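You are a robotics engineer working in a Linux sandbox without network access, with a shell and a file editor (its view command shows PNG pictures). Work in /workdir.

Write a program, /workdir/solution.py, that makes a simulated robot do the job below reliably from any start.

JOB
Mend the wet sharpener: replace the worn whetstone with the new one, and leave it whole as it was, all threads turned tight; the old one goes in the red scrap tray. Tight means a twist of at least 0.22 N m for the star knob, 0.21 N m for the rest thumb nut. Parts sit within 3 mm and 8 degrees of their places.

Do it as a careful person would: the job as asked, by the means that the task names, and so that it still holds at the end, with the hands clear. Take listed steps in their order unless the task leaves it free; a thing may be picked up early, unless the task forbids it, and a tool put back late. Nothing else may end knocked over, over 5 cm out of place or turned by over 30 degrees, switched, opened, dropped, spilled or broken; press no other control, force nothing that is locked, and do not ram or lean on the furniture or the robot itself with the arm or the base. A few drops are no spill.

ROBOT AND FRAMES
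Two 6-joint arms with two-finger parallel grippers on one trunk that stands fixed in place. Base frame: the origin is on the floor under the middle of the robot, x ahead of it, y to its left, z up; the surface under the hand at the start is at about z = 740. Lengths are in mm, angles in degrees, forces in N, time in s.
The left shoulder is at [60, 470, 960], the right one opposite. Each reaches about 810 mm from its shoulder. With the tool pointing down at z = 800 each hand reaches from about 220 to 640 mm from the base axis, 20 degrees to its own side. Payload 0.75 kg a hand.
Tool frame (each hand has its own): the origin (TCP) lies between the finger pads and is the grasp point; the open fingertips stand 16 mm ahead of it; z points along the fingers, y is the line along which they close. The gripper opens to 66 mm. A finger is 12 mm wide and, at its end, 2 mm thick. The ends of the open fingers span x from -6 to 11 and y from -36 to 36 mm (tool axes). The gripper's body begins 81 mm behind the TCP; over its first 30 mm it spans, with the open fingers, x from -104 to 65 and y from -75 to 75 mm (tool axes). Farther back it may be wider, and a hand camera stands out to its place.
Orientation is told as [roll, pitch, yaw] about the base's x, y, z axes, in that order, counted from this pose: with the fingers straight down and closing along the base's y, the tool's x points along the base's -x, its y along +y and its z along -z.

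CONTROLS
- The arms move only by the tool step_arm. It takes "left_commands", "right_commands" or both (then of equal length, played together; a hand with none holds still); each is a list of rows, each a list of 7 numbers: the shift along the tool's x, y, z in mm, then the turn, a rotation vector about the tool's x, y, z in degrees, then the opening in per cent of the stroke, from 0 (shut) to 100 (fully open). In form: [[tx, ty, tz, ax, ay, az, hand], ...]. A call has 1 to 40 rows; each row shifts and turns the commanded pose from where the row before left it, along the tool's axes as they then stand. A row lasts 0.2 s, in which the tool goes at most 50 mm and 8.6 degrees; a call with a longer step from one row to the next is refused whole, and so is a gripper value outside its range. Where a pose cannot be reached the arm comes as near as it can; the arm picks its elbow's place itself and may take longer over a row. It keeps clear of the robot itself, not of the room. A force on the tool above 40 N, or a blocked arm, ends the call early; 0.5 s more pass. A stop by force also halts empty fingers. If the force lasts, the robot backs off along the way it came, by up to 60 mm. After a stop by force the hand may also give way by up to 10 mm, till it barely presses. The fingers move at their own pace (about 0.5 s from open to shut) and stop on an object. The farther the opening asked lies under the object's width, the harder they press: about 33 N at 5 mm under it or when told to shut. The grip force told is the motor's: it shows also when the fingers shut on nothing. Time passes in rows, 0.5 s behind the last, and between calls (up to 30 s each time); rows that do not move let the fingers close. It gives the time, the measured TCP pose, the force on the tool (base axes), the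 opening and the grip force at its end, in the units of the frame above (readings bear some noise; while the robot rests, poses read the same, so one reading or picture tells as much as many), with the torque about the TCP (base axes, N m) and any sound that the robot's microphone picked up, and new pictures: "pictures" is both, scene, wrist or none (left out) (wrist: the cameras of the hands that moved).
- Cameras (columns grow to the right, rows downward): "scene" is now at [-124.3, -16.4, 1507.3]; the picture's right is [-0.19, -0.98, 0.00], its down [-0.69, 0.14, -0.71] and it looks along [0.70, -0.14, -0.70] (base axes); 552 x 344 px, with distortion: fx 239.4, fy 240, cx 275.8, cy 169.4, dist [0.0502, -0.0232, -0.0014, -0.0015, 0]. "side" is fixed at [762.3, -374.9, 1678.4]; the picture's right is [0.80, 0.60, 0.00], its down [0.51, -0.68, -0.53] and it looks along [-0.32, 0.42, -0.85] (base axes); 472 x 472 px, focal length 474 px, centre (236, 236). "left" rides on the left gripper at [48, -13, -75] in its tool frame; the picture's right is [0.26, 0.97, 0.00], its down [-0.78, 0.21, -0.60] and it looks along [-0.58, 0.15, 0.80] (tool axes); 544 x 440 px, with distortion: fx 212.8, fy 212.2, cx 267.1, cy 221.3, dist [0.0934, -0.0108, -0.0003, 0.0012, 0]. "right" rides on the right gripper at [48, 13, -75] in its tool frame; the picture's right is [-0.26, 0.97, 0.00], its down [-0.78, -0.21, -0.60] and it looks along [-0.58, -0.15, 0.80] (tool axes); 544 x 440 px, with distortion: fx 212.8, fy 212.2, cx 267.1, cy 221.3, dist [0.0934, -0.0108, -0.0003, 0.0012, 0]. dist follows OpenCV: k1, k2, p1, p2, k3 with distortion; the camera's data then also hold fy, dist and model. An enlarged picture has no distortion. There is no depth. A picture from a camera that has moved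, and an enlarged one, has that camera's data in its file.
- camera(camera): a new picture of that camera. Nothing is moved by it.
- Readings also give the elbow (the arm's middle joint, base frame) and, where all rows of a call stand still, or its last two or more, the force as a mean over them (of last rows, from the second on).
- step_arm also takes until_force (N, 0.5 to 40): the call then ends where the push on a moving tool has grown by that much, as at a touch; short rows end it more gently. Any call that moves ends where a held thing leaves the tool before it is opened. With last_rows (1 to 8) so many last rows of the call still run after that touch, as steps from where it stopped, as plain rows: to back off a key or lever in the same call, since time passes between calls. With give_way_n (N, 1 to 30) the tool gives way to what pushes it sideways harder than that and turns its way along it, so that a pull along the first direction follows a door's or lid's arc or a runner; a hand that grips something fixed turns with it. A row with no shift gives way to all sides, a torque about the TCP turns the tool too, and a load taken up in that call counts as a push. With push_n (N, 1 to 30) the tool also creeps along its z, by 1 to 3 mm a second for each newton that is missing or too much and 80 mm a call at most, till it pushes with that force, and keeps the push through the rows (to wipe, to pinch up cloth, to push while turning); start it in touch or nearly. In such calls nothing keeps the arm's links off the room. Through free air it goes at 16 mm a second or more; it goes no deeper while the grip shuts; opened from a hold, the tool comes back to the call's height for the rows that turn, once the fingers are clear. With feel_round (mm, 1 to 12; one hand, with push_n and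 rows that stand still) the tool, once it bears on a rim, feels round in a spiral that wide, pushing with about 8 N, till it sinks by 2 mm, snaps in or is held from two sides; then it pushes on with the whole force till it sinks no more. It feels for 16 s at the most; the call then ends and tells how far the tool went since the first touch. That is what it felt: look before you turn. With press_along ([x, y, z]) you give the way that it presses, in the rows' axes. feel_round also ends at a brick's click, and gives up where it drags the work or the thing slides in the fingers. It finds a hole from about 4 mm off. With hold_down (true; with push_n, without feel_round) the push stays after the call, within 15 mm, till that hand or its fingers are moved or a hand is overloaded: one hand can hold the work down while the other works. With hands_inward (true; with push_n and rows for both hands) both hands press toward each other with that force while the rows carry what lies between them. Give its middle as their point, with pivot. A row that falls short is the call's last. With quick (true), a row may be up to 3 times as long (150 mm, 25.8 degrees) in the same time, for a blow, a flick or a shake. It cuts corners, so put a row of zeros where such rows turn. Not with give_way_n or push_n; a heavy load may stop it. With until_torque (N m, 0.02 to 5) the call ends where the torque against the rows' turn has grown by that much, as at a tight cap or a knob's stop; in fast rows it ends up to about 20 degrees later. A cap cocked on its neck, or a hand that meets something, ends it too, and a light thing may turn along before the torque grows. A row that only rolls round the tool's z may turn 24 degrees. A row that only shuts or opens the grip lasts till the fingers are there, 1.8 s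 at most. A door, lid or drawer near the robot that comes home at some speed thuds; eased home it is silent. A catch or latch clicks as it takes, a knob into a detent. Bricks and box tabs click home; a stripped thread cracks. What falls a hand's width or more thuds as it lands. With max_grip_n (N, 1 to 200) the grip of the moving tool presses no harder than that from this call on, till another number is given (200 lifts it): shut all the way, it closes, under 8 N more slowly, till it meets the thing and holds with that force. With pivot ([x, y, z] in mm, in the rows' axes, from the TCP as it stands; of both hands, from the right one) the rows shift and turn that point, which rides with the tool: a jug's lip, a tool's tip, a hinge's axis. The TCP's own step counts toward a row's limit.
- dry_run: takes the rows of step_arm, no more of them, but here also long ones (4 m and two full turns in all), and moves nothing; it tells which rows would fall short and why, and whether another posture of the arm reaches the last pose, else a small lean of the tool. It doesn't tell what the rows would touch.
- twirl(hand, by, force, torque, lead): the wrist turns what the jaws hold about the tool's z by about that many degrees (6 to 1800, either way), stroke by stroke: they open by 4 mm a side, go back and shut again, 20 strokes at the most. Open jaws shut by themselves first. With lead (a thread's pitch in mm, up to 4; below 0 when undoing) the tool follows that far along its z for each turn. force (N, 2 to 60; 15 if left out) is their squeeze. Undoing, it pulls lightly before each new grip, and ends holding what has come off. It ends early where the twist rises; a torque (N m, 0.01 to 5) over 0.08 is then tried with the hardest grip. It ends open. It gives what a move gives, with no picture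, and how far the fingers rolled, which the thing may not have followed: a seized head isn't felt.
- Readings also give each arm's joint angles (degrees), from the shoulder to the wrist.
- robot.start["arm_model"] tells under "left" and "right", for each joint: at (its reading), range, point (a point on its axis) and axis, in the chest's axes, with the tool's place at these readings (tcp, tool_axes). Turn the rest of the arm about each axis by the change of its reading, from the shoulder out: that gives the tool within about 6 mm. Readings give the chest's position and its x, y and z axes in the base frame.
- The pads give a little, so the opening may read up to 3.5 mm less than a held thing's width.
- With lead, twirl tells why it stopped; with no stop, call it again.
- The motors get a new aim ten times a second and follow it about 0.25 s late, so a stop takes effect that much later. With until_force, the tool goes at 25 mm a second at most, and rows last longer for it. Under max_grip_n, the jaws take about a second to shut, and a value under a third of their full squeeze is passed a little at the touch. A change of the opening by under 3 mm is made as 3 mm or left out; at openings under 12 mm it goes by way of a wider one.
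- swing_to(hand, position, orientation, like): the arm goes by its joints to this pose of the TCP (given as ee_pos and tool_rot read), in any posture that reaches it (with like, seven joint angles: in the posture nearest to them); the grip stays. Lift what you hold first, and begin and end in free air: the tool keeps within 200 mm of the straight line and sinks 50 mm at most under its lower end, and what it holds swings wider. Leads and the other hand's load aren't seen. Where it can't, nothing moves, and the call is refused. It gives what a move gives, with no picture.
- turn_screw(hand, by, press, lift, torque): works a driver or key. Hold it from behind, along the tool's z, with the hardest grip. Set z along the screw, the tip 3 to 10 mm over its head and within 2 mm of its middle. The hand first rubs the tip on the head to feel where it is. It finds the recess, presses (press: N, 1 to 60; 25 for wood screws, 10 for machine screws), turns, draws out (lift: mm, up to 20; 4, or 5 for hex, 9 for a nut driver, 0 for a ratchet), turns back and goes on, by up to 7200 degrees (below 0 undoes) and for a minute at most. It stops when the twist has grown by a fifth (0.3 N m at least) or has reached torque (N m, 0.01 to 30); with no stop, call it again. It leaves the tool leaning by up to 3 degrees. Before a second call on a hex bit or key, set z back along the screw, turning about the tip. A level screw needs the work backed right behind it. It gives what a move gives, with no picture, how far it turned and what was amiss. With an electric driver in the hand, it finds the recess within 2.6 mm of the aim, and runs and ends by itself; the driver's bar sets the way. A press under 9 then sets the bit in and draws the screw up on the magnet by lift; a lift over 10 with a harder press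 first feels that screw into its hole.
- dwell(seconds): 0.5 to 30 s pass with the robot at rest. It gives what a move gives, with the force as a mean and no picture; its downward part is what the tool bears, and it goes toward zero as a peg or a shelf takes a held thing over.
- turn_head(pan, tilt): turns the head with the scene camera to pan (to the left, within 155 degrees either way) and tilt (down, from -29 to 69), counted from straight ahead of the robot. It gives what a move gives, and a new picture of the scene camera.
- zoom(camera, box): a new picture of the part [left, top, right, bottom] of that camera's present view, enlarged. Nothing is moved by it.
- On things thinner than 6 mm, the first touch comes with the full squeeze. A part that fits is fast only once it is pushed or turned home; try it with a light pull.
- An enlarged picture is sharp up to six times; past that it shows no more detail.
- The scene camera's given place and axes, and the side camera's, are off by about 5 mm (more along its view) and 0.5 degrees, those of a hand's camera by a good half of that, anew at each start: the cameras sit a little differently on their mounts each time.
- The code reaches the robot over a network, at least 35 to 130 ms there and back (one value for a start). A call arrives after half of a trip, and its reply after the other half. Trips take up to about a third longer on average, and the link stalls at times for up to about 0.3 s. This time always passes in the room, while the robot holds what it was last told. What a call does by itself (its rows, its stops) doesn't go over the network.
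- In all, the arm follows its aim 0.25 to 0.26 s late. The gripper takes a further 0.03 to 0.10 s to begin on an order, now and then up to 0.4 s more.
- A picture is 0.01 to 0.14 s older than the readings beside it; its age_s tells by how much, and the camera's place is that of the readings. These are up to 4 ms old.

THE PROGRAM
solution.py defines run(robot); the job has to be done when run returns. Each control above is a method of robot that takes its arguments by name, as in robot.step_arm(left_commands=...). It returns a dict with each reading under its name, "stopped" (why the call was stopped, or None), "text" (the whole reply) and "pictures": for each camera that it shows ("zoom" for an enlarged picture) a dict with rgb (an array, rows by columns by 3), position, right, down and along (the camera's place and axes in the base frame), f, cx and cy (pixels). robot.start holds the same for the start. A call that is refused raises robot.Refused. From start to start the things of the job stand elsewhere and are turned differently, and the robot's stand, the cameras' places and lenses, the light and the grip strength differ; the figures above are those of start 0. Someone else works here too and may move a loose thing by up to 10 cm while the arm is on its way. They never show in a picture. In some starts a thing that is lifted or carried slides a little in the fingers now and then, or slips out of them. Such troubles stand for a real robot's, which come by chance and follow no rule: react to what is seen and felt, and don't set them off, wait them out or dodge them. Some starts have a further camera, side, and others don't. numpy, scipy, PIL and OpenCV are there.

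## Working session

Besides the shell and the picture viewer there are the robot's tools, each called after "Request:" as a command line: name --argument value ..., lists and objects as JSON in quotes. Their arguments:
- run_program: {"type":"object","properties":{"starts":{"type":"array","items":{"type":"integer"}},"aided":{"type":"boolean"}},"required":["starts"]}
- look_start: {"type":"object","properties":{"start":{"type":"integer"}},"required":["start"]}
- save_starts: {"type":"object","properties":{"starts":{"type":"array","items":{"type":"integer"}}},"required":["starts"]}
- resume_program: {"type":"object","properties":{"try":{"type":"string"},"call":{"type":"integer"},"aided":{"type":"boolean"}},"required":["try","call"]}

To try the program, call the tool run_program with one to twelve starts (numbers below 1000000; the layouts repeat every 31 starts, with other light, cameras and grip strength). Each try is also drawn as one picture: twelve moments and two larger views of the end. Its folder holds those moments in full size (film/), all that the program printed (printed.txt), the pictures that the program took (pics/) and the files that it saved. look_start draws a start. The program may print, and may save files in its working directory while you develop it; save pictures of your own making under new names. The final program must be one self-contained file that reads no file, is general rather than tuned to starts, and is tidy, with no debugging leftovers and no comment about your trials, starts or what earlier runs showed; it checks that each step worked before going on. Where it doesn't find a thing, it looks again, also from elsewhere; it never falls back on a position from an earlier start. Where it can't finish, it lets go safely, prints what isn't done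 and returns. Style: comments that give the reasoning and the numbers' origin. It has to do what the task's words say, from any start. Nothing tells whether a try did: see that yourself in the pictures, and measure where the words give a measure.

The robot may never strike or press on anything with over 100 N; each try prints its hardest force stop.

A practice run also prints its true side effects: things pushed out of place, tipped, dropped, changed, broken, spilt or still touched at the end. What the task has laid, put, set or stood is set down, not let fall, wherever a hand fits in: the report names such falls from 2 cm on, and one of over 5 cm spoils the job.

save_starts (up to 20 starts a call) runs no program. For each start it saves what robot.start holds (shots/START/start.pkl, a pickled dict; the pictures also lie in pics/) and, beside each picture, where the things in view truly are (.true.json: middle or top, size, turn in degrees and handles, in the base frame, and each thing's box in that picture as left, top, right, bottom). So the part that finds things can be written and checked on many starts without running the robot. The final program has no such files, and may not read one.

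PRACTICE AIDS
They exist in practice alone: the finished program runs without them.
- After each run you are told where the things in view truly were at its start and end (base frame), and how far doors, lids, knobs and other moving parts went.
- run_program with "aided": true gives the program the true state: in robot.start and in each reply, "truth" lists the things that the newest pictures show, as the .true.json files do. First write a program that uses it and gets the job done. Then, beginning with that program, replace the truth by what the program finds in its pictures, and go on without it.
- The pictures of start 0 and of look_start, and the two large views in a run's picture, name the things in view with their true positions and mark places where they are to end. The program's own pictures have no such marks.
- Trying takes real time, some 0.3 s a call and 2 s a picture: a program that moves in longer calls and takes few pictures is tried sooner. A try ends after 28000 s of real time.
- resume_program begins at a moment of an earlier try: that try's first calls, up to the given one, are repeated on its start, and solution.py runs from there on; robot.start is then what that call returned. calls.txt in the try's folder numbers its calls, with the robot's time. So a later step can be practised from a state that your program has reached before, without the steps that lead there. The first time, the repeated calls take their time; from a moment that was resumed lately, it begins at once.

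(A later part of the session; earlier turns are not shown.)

```bash
cd /workdir && cat src/5_*.py src/6_*.py
```

```text
# ----------------------------------------------------------------------------------------- arms

class Linkage:
    """An arm's geometry in the base frame; the sizes are those of robot.start["arm_model"].
    With all six joints at zero the arm stands straight up."""

    LINKS = np.array([ORIGIN, (59.55, 0, 300), 300 * EZ, ORIGIN, ORIGIN, 199.74 * EZ])
    UPPER_ARM, FOREARM, HAND = length(LINKS[[1, 2, 5]])
    CRANK = np.degrees(np.arctan2(LINKS[1, 0], LINKS[1, 2]))
    LOW, HIGH = np.array([(-175, -104, 2, -175, -105, -175), (175, 70, 178, 175, 126, 175)])

    def __init__(self, sign, chest):
        self.sign, self.shoulder = sign, np.add(chest, (60, 470 * sign, 0))
        self.axes = np.array([-sign * EZ, EY, EY, -sign * EZ, EY, -sign * EZ])
        # Here, ahead of its shoulder, the hand neither hides the board nor hinders the other.
        self.idle = self.joints(down(self.shoulder + (200, 70 * sign, 80)))

    def frames(self, q):
        T = frame(place=self.shoulder)
        for angle, axis, link in zip(q, self.axes, self.LINKS):
            yield T
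            R = turn(angle * axis)
            T = T @ frame(R, R @ link)
        yield T

    def pose(self, q):
        return list(self.frames(q))[-1]

    def slope(self, q, point=ORIGIN):
        """The shift of a point of the tool, and its turn, per degree of each joint."""
        *joints, tool = self.frames(q)
        axes = np.array([T[:3, :3] @ axis for T, axis in zip(joints, self.axes)])
        arms = apply(tool, point) - np.array(joints)[:, :3, 3]
        return np.hstack([np.radians(np.cross(axes, arms)), axes]).T

    def levers(self, q, point=ORIGIN):
        """The lever (m) with which a weight at that point bears on each joint."""
        return -np.degrees(self.slope(q, point)[2]) / 1000

    def wrist(self, tool):
        """The wrist's middle as seen from the shoulder."""
        return tool[:3, 3] - self.HAND * tool[:3, 2] - self.shoulder

    def joints(self, tool):
        """The joint angles for a pose, with the elbow up."""
        wrist, a, b = self.wrist(tool), self.UPPER_ARM, self.FOREARM
        bend = np.arccos(np.clip((wrist @ wrist - a * a - b * b) / (2 * a * b), -1, 1))
        lift = (np.arctan2(wrist[2], length(wrist[:2]))
                + np.arctan2(b * np.sin(bend), a + b * np.cos(bend)))
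        shoulder, elbow = 90 - np.degrees(lift) - self.CRANK, np.degrees(bend) + self.CRANK
        R = (turn(heading(wrist) * EZ) @ turn((shoulder + elbow) * EY)).T @ tool[:3, :3]
        return np.array([-self.sign * heading(wrist), shoulder, elbow, -self.sign * heading(R[:, 2]),
                         np.degrees(np.arccos(np.clip(R[2, 2], -1, 1))),
                         -self.sign * heading((-R[2, 0], R[2, 1]))])


class Drive:
    """Moves an arm's joints to given angles.

    A soft joint with friction stays put while its command lies within some play of it, and is
    dragged along beyond that. So a command runs ahead of its joint by the play, and above it by
    the droop under the arm's weight and the load. What this leaves over is learnt as it goes.
    """

    # In degrees, and degrees per m of lever; from how the readings follow small steps.
    PLAY = np.array([0.28, 0.16, 0.28, 0.16, 0.13, 0.27])
    PLAY_PER_LEVER = np.array([0, 1.1, 0.46, 0, 0, 0])
    DROOP_PER_LEVER = np.array([0, 2.7, 0.48, 5.2, 3.6, 0])
    STIFFNESS = np.array([3, 3, 2.8, 1, 1.5, 0.5])      # N m per degree
    JITTER = 0.5        # each new command lands about this far (mm) from where it is sent
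    STROKE = 66

    def __init__(self, robot, side):
        self.robot, self.side = robot, side
        self.arm = Linkage(1 if side == "left" else -1, robot.start["chest position"])
        self.opening, self.weight, self.load_point = self.STROKE, 0, ORIGIN
        self.bias, self.extra_play = np.zeros(6), np.zeros(6)
        self.read(robot.start)
        self.restart()

    def read(self, reply):
        self.reply, self.gap = reply, reply[self.side + "_finger_gap"]
        roll, pitch, yaw = reply[self.side + "_tool_rot"]
        tool = frame(turn(yaw * EZ) @ turn(pitch * EY) @ turn(roll * EX) @ DOWN,
                     reply[self.side + "_ee_pos"])
        # Joints and pose are both rounded to 0.1; each is the sharper in other directions.
        q = np.delete(reply[self.side + "_joint angles"], 2)
        self.q, _ = kalman(q, np.eye(6), self.arm.slope(q), offset(tool, self.arm.pose(q)),
                           variances(3 * [2], 3 * [1]))
        self.twist = tool[:3, 2] @ reply[self.side + "_ft_torque"]

    def restart(self):
        """At the start and after a stop the command is not told; it must be about the one that
        keeps the arm where it is. Its error is a rigid move about where it stands now."""
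        self.command = self.aim(self.q, 0)
        self.anchor = self.command[:3, 3]
        self.doubt = variances(3 * [3], 3 * [0.4], 6 * [0.12], 6 * [0.07])

    def play(self, q):
        return self.PLAY + self.PLAY_PER_LEVER * np.abs(self.arm.levers(q)) + self.extra_play

    def aim(self, q, way):
        """The command that leaves the joints at q when they come this way (1, -1, or 0: idle)."""
        droop = (self.DROOP_PER_LEVER * self.arm.levers(q)
                 + self.weight * self.arm.levers(q, self.load_point) / self.STIFFNESS)
        return self.arm.pose(q - droop - self.bias + way * self.play(q))

    def row(self, shift=ORIGIN, spin=ORIGIN):
        self.command = self.command @ frame(turn(spin), shift)
        return [*map(float, shift), *map(float, spin), 100 * self.opening / self.STROKE]

    def rows_to(self, aim):
        """Rows to that command, within a row's limits of 50 mm and 8.6 degrees."""
        count = int((length(offset(aim, self.command).reshape(2, 3)) / (49, 8.5)).max()) + 1
        for left in range(count, 0, -1):
            step = inverse(self.command) @ aim
            yield self.row(step[:3, 3] / left, turn_vector(step[:3, :3]) / left)

    def run(self, rows, **options):
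        """Play the rows. Returns why the robot stopped early, if it did."""
        for first in range(0, len(rows), 40):
            self.read(self.robot.step_arm(**{self.side + "_commands": rows[first:first + 40]},
                                          **options))
            if self.reply["stopped"]:
                self.restart()
                break
        return self.reply["stopped"]

    def follow(self, path, free=True, **options):
        """Go through the joint angles of the path, about a row each. Only a move through free
        air tells anything about the arm itself."""
        start, q, way, rows = self.q, self.q, np.zeros(6), []
        for goal in path:
            moving = np.abs(goal - q) > 0.04        # less is lost in the readings' rounding
            q, way = np.where(moving, goal, q), np.where(moving, np.sign(goal - q), way)
            rows += self.rows_to(self.aim(q, way))
        stopped = self.run(rows, **options)
        if stopped:
            raise Trouble(stopped)
        if free:
            self.learn(q, way, np.abs(q - start))

    def learn(self, expected, way, distance):
        """Share the joints' miss out among the command's error, their bias and their play."""
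        miss, slipped = self.q - expected, (way == 0) & (np.abs(self.q - expected) > 0.12)
        way = np.where(slipped, np.sign(miss), way)
        miss += slipped * way * self.play(expected)
        rigid = np.eye(6)
        rigid[:3, 3:] = np.radians(np.cross(np.eye(3), self.command[:3, 3] - self.anchor)).T
        gearing = np.linalg.pinv(self.arm.slope(expected), 1e-4)
        slope = np.hstack([gearing @ rigid, np.eye(6), -np.diag(way)])
        # The straighter the arm, the farther its joints turn for the command's jitter.
        scatter = np.hypot(0.1, self.JITTER * length(gearing[:, :3]))
        # The bias wanders with the posture, and a miss far beyond the usual means it has jumped.
        jump = np.maximum(np.abs(miss) - 3 * scatter, 0)
        self.doubt += variances(np.zeros(6), 0.02 + 0.004 * np.minimum(distance, 25) + jump / 2,
                                6 * [0.01])
        noise = variances(np.where(way == 0, 99, scatter))
        change, self.doubt = kalman(np.zeros(18), self.doubt, slope, miss, noise)
        self.command = shifted(self.command, change[:6], self.anchor)
        self.bias += change[6:12]
        self.extra_play = np.clip(self.extra_play + change[12:], -0.12, 0.4)

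    def relax(self, **options):
        """Put the commands in the middle of the play, where the joints hold best."""
        self.follow([self.q], free=False, **options)

    def picture(self):
        self.relax(pictures="wrist")
        return self.reply["pictures"][self.side]

    def bear(self, weight, point=ORIGIN):
        self.weight, self.load_point = weight, point
        self.relax()

    def set_jaws(self, opening):
        self.opening = opening
        self.run([self.row()])

    def roll(self, angle, step=24, **options):
        """Turn the last joint alone, clockwise as seen from behind the tool."""
        count = int(np.ceil(abs(angle) / step))
        return self.run([self.row(spin=angle / count * EZ) for _ in range(count)], **options)


class Hand:
    """An arm that moves in the sharpener's frame, calibrated by its own camera.

    The calibration has 18 numbers: the errors of the six joint readings, of the camera's mount
    (shift and turn) and of the sharpener's place before the robot (shift and turn).
    """

    REACH = 593         # from shoulder to wrist; at 606 the arm is straight and cannot steer

    def __init__(self, robot, side, bench):
        self.drive, self.bench = Drive(robot, side), bench
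        self.arm = self.drive.arm
        self.mount = inverse(self.arm.pose(self.drive.q)) @ View(robot.start["pictures"][side]).told
        self.errors = np.zeros(18)
        self.doubt = variances(3 * [1], 3 * [2], 3 * [3], 3 * [0.5], 3 * [10], 0.2, 0.2, 1)
        self.knows_fingers = self.calibrated = False
        self.held = self.inhand = None      # the part in the hand, and its pose in the tool's frame

    # ---- where the hand is

    def base(self, errors):
        return shifted(self.bench.robot_base, errors[12:], ORIGIN)

    def pose_at(self, q, errors):
        return self.base(errors) @ self.arm.pose(q + errors[:6])

    def eye(self, errors):
        return shifted(self.mount, errors[6:12], self.mount[:3, 3])

    def camera(self, errors):
        return self.pose_at(self.drive.q, errors) @ self.eye(errors)

    @property
    def tool(self):
        return self.pose_at(self.drive.q, self.errors)

    @property
    def point(self):
        """The point of the tool that has to be exact: a held part's base, else the pads."""
        return self.inhand[:3, 3] if self.held else PADS

    def joints(self, tool):
        q = self.arm.joints(inverse(self.base(self.errors)) @ tool) - self.errors[:6]
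        return (q + 180) % 360 - 180

    def wrist(self, tool):
        return self.arm.wrist(inverse(self.base(self.errors)) @ tool)

    def within_reach(self, tool):
        """The pose, leaned toward the shoulder by as much as the arm needs to get there."""
        axis = self.bench.robot_base[:3, :3] @ unit(np.cross(self.wrist(tool), EZ))
        pivot = apply(tool, self.point)
        for _ in range(60):
            excess = length(self.wrist(tool)) - self.REACH
            if excess < 0.05:
                break
            tool = shifted(tool, np.r_[ORIGIN, axis * min(excess / 3.5, 3)], pivot)
        return tool

    def strain(self, tool, part, rise, reliefs):
        """How awkward it is to hold the part with the tool there and to lift it by rise; infinite
        if that is out of reach, or if the hand would come too near to something."""
        slack = 3 if self.held else 0       # a grip never comes out quite as it was planned
        stretch = length(self.wrist(up(tool, rise)))
        if stretch > self.REACH + slack:
            return np.inf
        q, points = self.joints(tool), apply(up(tool, slack), hand_points(part.opening))
        tight, roomy = (relief.clearance(points) < 0 for relief in reliefs)
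        if tight or np.minimum(q - self.arm.LOW, self.arm.HIGH - q).min() < 8 - slack:
            return np.inf
        # The camera looks along the tool's -x, and had best face the sharpener.
        averted = 1 + unit(tool[:2, 0]) @ unit((MIDDLE - tool[:3, 3])[:2])
        cramped = max(0, 260 - length(self.wrist(tool)[:2])) / 15
        # A finger in a stone's bore cannot keep far from the spindle, but should miss it.
        grazing = 8 - length(points[points[:, 2] < SPINDLE_TOP + slack, :2]).min(initial=8)
        return (tilt(tool) / 10 + 1.2 * averted + 3 * roomy + cramped + abs(q[5]) / 200
                + max(0, stretch - 550) / 20 + grazing / 3)

    # ---- looking

    def riders(self):
        """The fingers and what they hold."""
        held = [Body(self.held.shapes, self.inhand)] if self.held else []
        return [body.moved(self.tool) for body in [fingers(self.drive.gap), *held]]

    def learn(self, predict, seen, noise):
        """Correct the calibration by a pose that was seen; predict gives it for any errors."""
        before = self.errors
        for _ in range(2):
            expected = predict(self.errors)
            slope = np.transpose([offset(predict(self.errors + 0.01 * e), expected) / 0.01
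                                  for e in np.eye(18)])
            self.errors, doubt = kalman(before, self.doubt, slope, offset(seen, expected)
                                        + slope @ (self.errors - before), noise)
        self.doubt = doubt

    def see_fingers(self, view):
        """The fingertips fix the camera's place on the gripper."""
        view.pose = self.eye(self.errors)
        shifts = [frame(place=p) for p in lattice(*3 * [spaced(-9, 9, 1.5)])]
        pose, found = fit(view, finger_ends(self.drive.gap), [], shifts,
                          variances(3 * [3], 3 * [0.02]))
        if found.share > 0.7:
            def pads(camera):
                return frame(place=apply(inverse(camera), PADS))
            self.learn(lambda errors: pads(self.eye(errors)), pads(inverse(pose) @ view.pose),
                       variances(0.2, 0.2, 0.3, 3 * [1]))
            self.knows_fingers = True

    def look(self):
        """Take a picture, and calibrate the hand by what it shows of the sharpener."""
        view = View(self.drive.picture())
        if not self.knows_fingers and not self.held:
            self.see_fingers(view)
        # The errors change a little with the posture.
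        self.doubt += variances(6 * [0.03], np.zeros(6), 3 * [0.2], ORIGIN)
        view.pose = self.camera(self.errors)
        landmarks = self.bench.landmarks()
        others = self.riders() + [p for p in self.bench.lying(self.held) if p not in landmarks]
        if self.calibrated:
            found = aim_camera(view, landmarks, others, 0, variances(3 * [3], 3 * [1]))
        else:
            found = aim_camera(view, landmarks, others, 7, variances(3 * [8], 3 * [2]))
        if found.share > 0.55:
            self.learn(self.camera, view.pose, found.covariance + variances(3 * [0.15], 3 * [0.04]))
            self.calibrated = True
        view.pose = self.camera(self.errors)
        return view

    def see_held(self, view):
        """Find how the part sits in the fingers. It may have slid or swivelled between them."""
        if not self.holds():
            raise Trouble(f"the {self.held.name} has slipped out of the fingers")
        tool, body = self.tool, self.riders()[1]
        moves = [tool @ shifted(np.eye(4), np.array([x, 0, z, 0, swivel, 0]), PADS) @ inverse(tool)
                 for x, z, swivel in lattice(*2 * [spaced(-6, 6, 1.5)], spaced(-12, 12, 4))]
        axes = np.kron(np.eye(2), tool[:3, :3])
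        covariance = axes @ variances(2, 1.2, 2, 1.5, 3, 1.5) @ axes.T
        for search in ([np.eye(4)], moves):
            pose, found = fit(view, body, self.riders()[:1], search, covariance)
            if found.share > 0.7:
                break
        # A dark part may not stand out against a shadow; the fingers' gap says that it is there.
        if found.share > 0.45:
            self.inhand = inverse(tool) @ pose

    # ---- moving

    def straight(self, start, goal, step):
        """Joint angles along a straight line, eased at both ends; step is the top speed per row."""
        change, pivot = offset(goal, start, self.point), apply(start, self.point)
        count = max(length(change[:3]) / step, length(change[3:]) / 6)
        return [self.joints(self.within_reach(shifted(start, share * change, pivot)))
                for share in eased(count)]

    def move(self, goal, step=12, free=True):
        self.drive.follow(self.straight(self.tool, goal, step), free)

    def miss(self, goal):
        return offset(self.within_reach(goal), self.tool, self.point)

    def settle(self, goal, tolerance):
        """Go to a pose in free air, and correct till the point is that near to its place."""
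        far = 0
        for _ in range(8):
            miss = self.miss(goal)
            # Height and lean matter less, and a stretched arm cannot keep them any better.
            if length(miss[:2]) < tolerance and abs(miss[2]) < 2.2 and length(miss[3:]) < 1.2:
                return
            far = far + 1 if length(miss[:3]) > 5 else 0
            if far > 4:
                raise Trouble("something holds the hand back")
            self.move(goal, step=6)

    def slide(self, line, start, end, step):
        """Take the tool from one height over a pose to another, where something may guide or
        stop its load. Tells whether it kept up; 3.5 mm of lag press with about 10 N."""
        for goal in (up(line, height) for height in spaced(start, end, step)[1:]):
            for _ in range(3):      # jitter alone can leave it behind, but not time after time
                self.move(goal, step=3, free=False)
                if np.sign(end - start) * self.miss(goal)[2] < 3.5:
                    break
            else:
                return False
        return True

    def travel(self, goal):
        """Go up, across and straight down to the goal, as low as clears everything."""
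        start, relief = self.tool, self.bench.relief(self.held, 14, [SPINDLE])
        points = hand_points(self.drive.gap if self.held else Drive.STROKE)
        if self.held:
            points = np.vstack([points, apply(self.inhand, self.held.outline)])
        for level in np.arange(min(start[2, 3], goal[2, 3]), 400, 10):
            first, last = (up(T, max(0, level - T[2, 3])) for T in (start, goal))
            a, b = (self.joints(self.within_reach(T)) for T in (first, last))
            count = max(length(last[:3, 3] - first[:3, 3]) / 40, np.abs(b - a)[3:].max() / 8)
            across = [a + share * (b - a) for share in eased(count)]
            if all(relief.clearance(apply(self.pose_at(q, self.errors), points)) > 12
                   for q in across):
                self.drive.follow(self.straight(start, first, 25) + across)
                if last[2, 3] > goal[2, 3]:
                    self.move(goal, step=20)
                return
        raise GiveUp("there is no free way for the hand")

    def withdraw(self):
        self.travel(self.pose_at(self.arm.idle, self.errors))

    # ---- holding

    def shut_on(self, part):
        self.drive.set_jaws(0)
        if abs(self.drive.gap - part.width) > 3.5:
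            self.drive.set_jaws(part.opening)
            raise Trouble(f"the fingers missed the {part.name}")

    def take(self, part):
        self.shut_on(part)
        self.held, self.inhand, part.untouched = part, inverse(self.tool) @ part.pose, False
        self.drive.bear(part.weight, apply(self.inhand, part.height / 2 * EZ))

    def holds(self):
        return self.held and abs(self.drive.gap - self.held.width) < 5

    def let_go(self):
        """Leave the weight to what is under the part, so that the arm doesn't spring, and open."""
        part, self.held = self.held, None
        part.pose = self.tool @ self.inhand
        self.drive.bear(0)
        self.drive.set_jaws(part.opening)
```

```bash
cd /workdir && cat src/7_*.py
```

```text
# ------------------------------------------------------------------------------------ the bench

MOVED = 110         # someone may move a loose thing by up to 10 cm


class Bench:
    """What is known of the sharpener and the loose things round it."""

    def __init__(self, robot):
        self.robot = robot
        # The base frame's pose: level, and as the head's camera with its mounting error has it.
        self.robot_base = self.head_base = None
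        self.scene = None
        self.feeder, self.rest = make_feeder(), make_rest()
        self.nuts = [make_nut("left", POSTS[0], (-94, 186)), make_nut("right", POSTS[1], (-94, 230))]
        self.knob, self.flange = make_knob(), make_flange()
        self.worn, self.new, self.tray = make_worn_stone(), make_new_stone(), make_tray()
        self.in_the_way = [self.feeder, *self.nuts, self.rest, self.knob, self.flange]
        self.parts = [*self.in_the_way, self.worn, self.new, self.tray]
        self.fixtures = [SHARPENER, LEAFLET]

    def lying(self, but):
        return [part for part in self.parts if part is not but and part.pose is not None]

    def landmarks(self):
        return [SHARPENER, SPINDLE, *(part for part in self.parts if part.untouched)]

    def relief(self, but, margin, more=()):
        return Relief([*self.fixtures, *more, *self.lying(but)], margin)

    def stands(self, part, sign):
        """Free places for the part on the board or the housing, each with a price for its
        distance from the part's usual stand on that side."""
        usual = np.array([*part.stand, 0]) * (1, sign, 1)
        spots = usual + lattice(spaced(-240, 240, 4), spaced(-200, 200, 8), [0])
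        # The stands of the parts that are still to come off are kept free.
        reserved = [Body(other.shapes, at(other.stand[0], sign * other.stand[1]))
                    for other in self.in_the_way if other.untouched and other is not part]
        ground, margins, found = self.relief(part, 0), self.relief(part, 4, reserved), []
        spots[:, 2] = ground.under(spots)
        spots = spots[np.isin(spots[:, 2], (0, DECK))]
        distances = length((spots - usual)[:, :2])
        for index in np.argsort(distances):
            for yaw in (0, 90, 180, 270) if part.period == 360 else (0,):
                pose = at(*spots[index], yaw)
                outline, level = apply(pose, part.outline), pose[2, 3]
                if margins.clearance(outline) >= 0 and (ground.under(outline) == level).mean() > 0.8:
                    found += [(distances[index] / 3, pose @ spin) for spin in part.spins]
            if len(found) > 250 * len(part.spins):
                break
        return found

    # ---- finding things

    def find_sharpener(self):
        """Fix the sharpener's frame by the head's camera. The robot faces the table, so the
        search covers what the arms can reach, with the board at about the height of the table."""
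        for pan, tilt_down in ((0, 50), (20, 45), (-20, 55)):
            view = View(self.robot.turn_head(pan=pan, tilt=tilt_down)["pictures"]["scene"])
            guesses = likely_poses(view, SHARPENER.shapes, np.array([430, 0, BOARD_HEIGHT]),
                                   (180, 330), range(-24, 25, 6), lambda places: BOARD_HEIGHT)
            pose, found = max((fit(view, Body(SHARPENER.shapes, guess), [], [np.eye(4)],
                                   variances(10, 10, 5, 0.4, 0.4, 3)) for guess in guesses),
                              key=lambda result: result[1].count)
            if found.share < 0.4:
                continue
            self.scene, self.head_base = view, inverse(pose)
            view.pose = self.head_base @ view.told
            close = self.overview(MIDDLE, (200, 420))
            found = aim_camera(close, self.landmarks(), [], 1, variances(3 * [5], 3 * [0.4]))
            if found.share > 0.45:
                self.head_base = close.pose @ inverse(close.told)
                self.robot_base = inverse(upright(inverse(self.head_base)))
                return
        raise GiveUp("the sharpener is not to be seen")

    def overview(self, centre, span):
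        """An enlarged picture from the head, of the table within span of the centre."""
        corners = self.scene.project(centre * (1, 1, 0) + lattice(*zip(-np.array(span), span), (0, 90)))
        box = np.clip([corners.min(0), corners.max(0)], 0, self.scene.size).astype(int)
        view = View(self.robot.zoom(camera="scene", box=box.ravel().tolist())["pictures"]["zoom"])
        view.pose = self.head_base @ view.told
        return view

    def locate(self, view, part, riders=()):
        """Find the part within some millimetres of where it is believed to be."""
        yaws = spaced(-36, 36, 9) if part.period == 72 else (-4, 0, 4) if part.period else (0,)

        def trial(pose, spread, lean):
            shifts = (spaced(-2 * s, 2 * s, 1.5) if s > 1 else [0] for s in spread)
            moves = [shifted(np.eye(4), np.array([*shift, 0, 0, yaw]), pose[:3, 3])
                     for *shift, yaw in lattice(*shifts, yaws)]
            return fit(view, Body(part.shapes, pose), self.cover(part, riders), moves,
                       variances(spread, lean, lean, 4 if part.period else 0.1))

        # One picture tells a small thing's distance badly. So it is taken to be centred on its
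        # spindle or stud, or to stand on what is under it, unless that fits clearly worse.
        pose = upright(part.pose)
        if part.guided(pose):
            pose[:2, 3], spread = part.seat[:2, 3], (0.5, 0.5, 3)
        else:
            pose[2, 3] = np.median(self.relief(part, 0).under(apply(pose, part.outline)))
            spread = (3, 3, 0.8)
        pose, found = trial(pose, spread, 1)
        if found.share < 0.75:
            other, loose = trial(part.pose, (3, 3, 2), 3)
            if loose.share > found.share + 0.2:
                pose, found = other, loose
        return self.accept(part, pose, found, 0.5)

    def candidates(self, view, part, centre, span, riders=(), raised=0):
        """Fits of the part anywhere within span of the centre, resting on what lies there."""
        relief, others = self.relief(part, 0.4 * min(part.radius, 30)), self.cover(part, riders)
        step = np.clip(np.degrees(4 * view.pixel_size(centre) / part.radius), 4, 15)
        guesses = likely_poses(view, part.shapes, centre, span, np.arange(0, part.period or 1, step),
                               lambda places: relief.under(places) + raised)
        covariance = variances(6, 6, 6, 4, 4, 5 if part.period else 0.1)
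        return [fit(view, Body(part.shapes, guess), others, [np.eye(4)], covariance, (9, 5, 3))
                for guess in guesses]

    def choose(self, part, fits, share=0.55, count=14):
        return bool(fits) and self.accept(part, *max(fits, key=lambda one: one[1].count), share, count)

    def any_moved(self, view, place, held, riders):
        """Whether the tray or the waiting stone, if near the place, is found to have been moved."""
        for thing in (self.tray, self.new):
            centre = thing.pose[:3, 3]
            near = length(centre - place[:3, 3]) < thing.radius + held.radius + MOVED
            if near and thing is not held and not self.locate(view, thing, riders):
                # It may just be out of sight, so only a clear match counts.
                self.choose(thing, self.candidates(view, thing, centre, 2 * [MOVED], riders), 0.7, 50)
            if length(thing.pose[:3, 3] - centre) > 8:
                return True
        return False

    def cover(self, part, riders):
        return [*riders, SHARPENER, SPINDLE, *self.lying(part)]

    @staticmethod
    def accept(part, pose, found, share, count=14):
        if found.share < share or found.count < count:
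            return False
        # A slight tilt is the match's error: the part stands on something level.
        part.pose = pose if tilt(pose) > 3 else upright(pose)
        return True

    def search_board(self, part, raised=0):
        """Look for the part from the head, on each half of the board and the table round it."""
        fits = []
        for centre in np.array([(20.0, 220, 0), (20, -220, 0)]):
            view = self.overview(centre, (210, 260))
            fits += self.candidates(view, part, centre, (180, 230), (), raised)
        if not self.choose(part, fits):
            raise Trouble(f"the {part.name} is not to be seen")
```

```bash
cd /workdir && cat src/8_*.py
```

```text
# -------------------------------------------------------------------------------------- the job

PITCH = 1.25        # of the M8 threads
LOOSE = 7           # a nut or the knob is free, and rests on its thread's start, this far up
STROKE = 288        # four lobes of the knob; the wrist has 350 degrees
# A bore catches its pin from about 1.2 mm off. After a miss, the aim goes round in two rings.
RETRIES = [(0, 0), (0, 0), *((r * np.cos(a), r * np.sin(a)) for r, count in ((1.3, 4), (2.4, 6))
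                             for a in np.arange(count) * 2 * np.pi / count)]


class Job:
    def __init__(self, robot):
        self.bench = Bench(robot)
        self.hands = [Hand(robot, side, self.bench) for side in ("left", "right")]
        self.hand = None        # the one over the board; the other waits

    def steps(self):
        """The steps in the leaflet's order, as (words, method, arguments)."""
        bench = self.bench
        yield "find the sharpener", self.survey
        for thing, raised in ((bench.tray, 0), (bench.new, BATTENS)):
            yield f"find the {thing.name}", bench.search_board, thing, raised
        for hand in self.hands:
            yield f"calibrate the {hand.drive.side} hand", self.calibrate, hand
        for part in bench.in_the_way:
            yield f"take off the {part.name}", self.lay_aside, part
        yield "put the worn stone in the scrap tray", self.scrap, bench.worn
        for part in [bench.new, *reversed(bench.in_the_way)]:
            yield f"fit the {part.name}", self.refit, part
            if part.tight:
                yield f"tighten the {part.name}", self.tighten, part

    def persist(self, words, method, *arguments):
        for attempt in range(6):
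            try:
                if attempt:
                    self.recover()
                return method(*arguments)
            except Trouble as trouble:
                print(f"Trying to {words}: {trouble}.")
        raise GiveUp("no attempt worked")

    def recover(self):
        """Get the hand clear after a trouble, and lay aside what it holds for a fresh grip."""
        hand = self.hand
        if hand is None:
            return
        part = hand.held
        if hand.holds():
            # If no stand will do, it goes back where it came from.
            self.put(part, lambda hand: self.stands(part)(hand) + [(99, part.pose)])
        elif part:
            hand.let_go()
            self.find(part)
        else:
            hand.drive.set_jaws(np.clip(hand.drive.gap + 8, hand.drive.opening, Drive.STROKE))
            hand.move(up(hand.tool, 30), free=False)

    def finish(self):
        """Leave both hands empty and clear of the work."""
        hand = self.hand
        try:
            if hand and (hand.held or hand.drive.opening == 0):
                self.persist("let go", self.recover)
        except GiveUp:
            if hand.held:       # lower it till something bears it
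                hand.slide(hand.tool, 0, TABLE - hand.tool[2, 3], 4)
                hand.let_go()
        self.use(None)

    # ---- getting ready

    def survey(self):
        for drive in (hand.drive for hand in self.hands):
            way = drive.arm.idle - drive.q
            drive.follow([drive.q + share * way for share in eased(np.abs(way).max() / 4)])
        self.bench.find_sharpener()

    def use(self, hand):
        if self.hand not in (None, hand):
            self.hand.withdraw()
        self.hand = hand

    def calibrate(self, hand):
        """Look at the sharpener from well above it. Turning the hand between the looks tells the
        errors of the arm from those of the camera's mount."""
        self.use(hand)
        for x, y, z, yaw in ((-80, 100, 235, -35), (-90, 20, 220, 25), (-10, 140, 215, -90)):
            hand.travel(down((x, y * hand.arm.sign, z), yaw * hand.arm.sign))
            hand.look()
        if not (hand.calibrated and hand.knows_fingers):
            raise Trouble("its camera does not make out the sharpener and the fingers")

    # ---- choosing hand, grip and place
    # Places are given as a function of the hand: a list of prices and poses, cheapest first.

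    def stands(self, part):
        return lambda hand: self.bench.stands(part, hand.arm.sign)

    def reliefs(self, part):
        return [self.bench.relief(part, margin) for margin in (0 if self.hand.held else 2, 9)]

    def best_place(self, hand, part, grip, places, reliefs):
        best, choice = np.inf, None
        for price, pose in places:
            if price > best:
                break
            price += hand.strain(pose @ grip, part, part.guided(pose) + 6, reliefs)
            if price < best:
                best, choice = price, pose
        return best, choice

    def plan(self, part, places):
        """The hand, and its pose in the part's frame, that best take the part to one of the
        places; None if neither hand reaches both ends."""
        reliefs, best, choice = self.reliefs(part), np.inf, None
        starts = [(0, part.pose @ spin) for spin in part.spins]
        for hand in self.hands:
            ends = places(hand)
            for grip in part.grips:
                price, start = self.best_place(hand, part, grip, starts, reliefs)
                if price < best:
                    price += self.best_place(hand, part, grip, ends, reliefs)[0]
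                    price += hand is not self.hand
                if price < best:
                    best, choice = price, (hand, inverse(part.pose) @ start @ grip)
        return choice

    # ---- carrying

    def find(self, part):
        """Find the part with the hand's camera. If it has been moved or has fallen, look round
        for it from higher up, and at last from the head."""
        hand, bench = self.hand, self.bench
        if bench.locate(hand.look(), part, hand.riders()):
            return
        centre = part.pose[:3, 3]
        hand.move(up(hand.tool, 70))
        view = hand.look()
        if (bench.locate(view, part, hand.riders())
                or bench.choose(part, bench.candidates(view, part, centre, 2 * [MOVED], hand.riders()))):
            return
        hand.withdraw()
        bench.search_board(part)

    def hover(self, part, places):
        """Bring a hand over the part, till it lies where the grip was planned. Returns that."""
        for _ in range(4):
            choice = self.plan(part, places)
            if choice is None:
                return None
            hand, grip = choice
            self.use(hand)
            hand.drive.opening = part.opening
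            above = up(part.pose @ grip, part.height + 12)
            hand.travel(above)
            self.find(part)
            if (length(hand.miss(up(part.pose @ grip, part.height + 12)).reshape(2, 3)) < 9).all():
                return grip
        raise Trouble("it does not lie where it was seen")

    def pick(self, part, places):
        """Take the part and lift it free. False if no hand can take it to the places."""
        if part.tight and part.guided(part.pose):
            self.undo(part)
        grip = self.hover(part, places)
        if grip is None:
            return False
        hand = self.hand
        hand.settle(up(part.pose @ grip, part.height + 6), 1.5)
        if not hand.slide(part.pose @ grip, part.height + 6, 4, 12):
            raise Trouble("the fingers came down on something")
        if not self.bench.locate(hand.look(), part, hand.riders()):
            raise Trouble("it is not between the fingers")
        hand.settle(part.pose @ grip, 0.9)
        hand.take(part)
        start = hand.tool
        if not hand.slide(start, 0, part.guided(part.pose) + 7, 5):
            hand.move(start, free=False)
            hand.let_go()
            raise Trouble("it does not come free")
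        return True

    def approach(self, part, places):
        """Bring the held part over the best of the places, and return that. Over the board it
        stays higher than any loose thing till a look has shown that none has been moved."""
        hand = self.hand
        for _ in range(4):
            _, place = self.best_place(hand, part, inverse(hand.inhand), places(hand),
                                       self.reliefs(part))
            if place is None:
                break
            height = max(part.guided(place) + 14, 45 - place[2, 3])
            hand.travel(up(place @ inverse(hand.inhand), height))
            view = hand.look()
            hand.see_held(view)
            if place[2, 3] >= DECK or not self.bench.any_moved(view, place, part, hand.riders()):
                return place
        raise Trouble("the hand cannot get it there as it holds it")

    def put(self, part, places):
        """Set the held part down at the best of the places, and see where it has come to lie."""
        hand = self.hand
        place = self.approach(part, places)
        depth = part.guided(place)
        for retry in RETRIES if depth else RETRIES[:2]:
            aim = at(*retry) @ place
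            hand.settle(up(aim @ inverse(hand.inhand), depth + 5), 1.5)
            if depth:
                hand.see_held(hand.look())
                hand.settle(up(aim @ inverse(hand.inhand), depth + 4), 0.8)
            # The last step presses lightly, so that the part surely stands before it is let go.
            line = aim @ inverse(hand.inhand)
            hand.slide(line, depth + 4, -1.5, 3.5)
            if hand.miss(line)[2] > (-2.5 if depth else -4):
                break
            hand.slide(hand.tool, 0, hand.miss(line)[2] + depth + 6, 5)
        else:
            raise Trouble("it does not go down into its place")
        hand.let_go()
        hand.slide(hand.tool, 0, part.height + 12, 15)
        self.find(part)

    def carry(self, part, places):
        if not self.pick(part, places):
            # One hand puts it down beside the sharpener, where the other can reach it.
            if self.pick(part, self.stands(part)):
                self.put(part, self.stands(part))
            if not self.pick(part, places):
                raise GiveUp(f"neither hand can bring the {part.name} to its place")
        self.put(part, places)

    def lay_aside(self, part):
        if part.untouched or part.guided(part.pose) or part.pose[2, 3] > DECK + 4:
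            self.carry(part, self.stands(part))

    def scrap(self, part):
        tray = self.bench.tray
        self.carry(part, lambda hand: [(0, up(tray.pose, TRAY_FLOOR) @ spin) for spin in part.spins])
        inside = apply(inverse(tray.pose), part.pose[:3, 3])
        if np.abs(inside[:2]).max() > 26 or tilt(part.pose) > 6:
            raise Trouble("it does not lie flat in the tray")

    def refit(self, part):
        place = up(part.seat, LOOSE if part.tight else 0)
        self.carry(part, lambda hand: [(0, place @ spin) for spin in part.spins])
        miss = offset(part.pose, place)
        if length(miss[:3]) > 2.8 or tilt(part.pose) > 4 or part.period == 360 and abs(miss[5]) > 6:
            raise Trouble("it does not sit in its place")

    # ---- threads

    def over_thread(self, part):
        """Bring a hand round the part, with its wrist in the middle of its range. Returns the
        tool's pose there; it is the same at any height of the part, as the pads are long enough."""
        centre = up(part.seat, min(part.grips, key=tilt)[2, 3])[:3, 3]
        hand = min(self.hands, key=lambda h: length(h.wrist(down(centre))) + 10 * (h is not self.hand))
        self.use(hand)
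        hand.drive.opening = part.opening

        def axis():
            yaws = heading(part.pose[:, 0]) + 90 + np.arange(0, 360, 36)
            poses = [hand.within_reach(down(centre, yaw)) for yaw in yaws]
            return min(poses, key=lambda pose: abs(hand.joints(pose)[5]))

        hand.travel(up(axis(), part.height + 12))
        self.find(part)
        if length((part.pose - part.seat)[:2, 3]) > 3 or tilt(axis()) > 4:
            raise Trouble("it is not on its thread, or the hand cannot stand over it")
        hand.settle(up(axis(), part.height + 8), 1.5)
        if not hand.slide(axis(), part.height + 8, 2, 12):
            raise Trouble("the fingers came down on something")
        hand.look()
        part.untouched = False
        return axis()

    def wind(self, axis, angle):
        """Turn the open hand to that angle about the thread, and centre it there."""
        hand = self.hand
        hand.drive.roll(hand.arm.sign * (hand.drive.q - hand.joints(axis))[5] + angle)
        hand.settle(axis @ at(yaw=angle), 1.0)

    def stroke(self, part, axis, way, **options):
        """One turn of the wrist with the part. Tells whether the twist ended it."""
        drive = self.hand.drive
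        self.wind(axis, -way * STROKE / 2)
        self.hand.shut_on(part)
        stopped = drive.roll(way * STROKE, **options)
        drive.set_jaws(part.opening)
        return stopped

    def risen(self, part, axis):
        """How far the part stands over its seat, as seen from just above it."""
        self.wind(axis, 0)
        self.hand.slide(axis, 0, part.height + 12, 15)
        self.find(part)
        return part.pose[2, 3] - part.seat[2, 3]

    def undo(self, part):
        axis = self.over_thread(part)
        turns = max(0, part.seat[2, 3] + LOOSE - part.pose[2, 3]) / PITCH + 1
        for _ in range(int(np.ceil(turns * 360 / STROKE))):
            self.stroke(part, axis, -1)
        part.pose = at(*part.seat[:3, 3] + LOOSE * EZ, heading(part.pose[:, 0]))
        if self.risen(part, axis) < LOOSE - 1.5:
            raise Trouble("it has not come up its thread")

    def tighten(self, part):
        axis = self.over_thread(part)
        hand, drive = self.hand, self.hand.drive
        # A stop comes a quarter of a second late, so the last turn before the seat goes slowly.
        # In quick rows the wrist's own drag can show as 0.12 N m.
        quick = ((part.pose - part.seat)[2, 3] / PITCH - 0.8) * 360 / STROKE
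        for count in range(int(quick) + 5):
            if self.stroke(part, axis, 1, step=24 if count + 1 < quick else 8, until_torque=0.22):
                break
        # Grip afresh with room to turn on, a whole number of the knob's lobes back.
        angle = hand.arm.sign * (hand.joints(axis) - drive.q)[5]
        self.wind(axis, angle % 72 - 72)
        drive.roll(-6)
        drive.roll(6, step=2)
        friction, twists = drive.twist, []
        hand.shut_on(part)
        # The twist grows by about 0.02 N m a degree, till the pads slip at about 0.35.
        while len(twists) < 25 and max(twists, default=0) < 1.5 * part.tight:
            drive.roll(2)
            twists.append(friction - drive.twist)
        drive.relax()
        drive.set_jaws(part.opening)
        part.pose = at(*part.seat[:3, 3], heading(part.pose[:, 0]))
        if abs(self.risen(part, axis)) > 1.5 or max(twists) < 1.15 * part.tight:
            raise Trouble("it is not tight on its seat")


def run(robot):
    job = Job(robot)
    steps = list(job.steps())
    try:
        while steps:
            job.persist(*steps[0])
            steps.pop(0)
    except (GiveUp, robot.Refused) as reason:
        print(f"Giving up: {reason}. Not done: {'; '.join(step[0] for step in steps)}.")
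    try:
        job.finish()
    except (GiveUp, Trouble, robot.Refused) as reason:
        print(f"The hand is not clear of the work: {reason}.")
```

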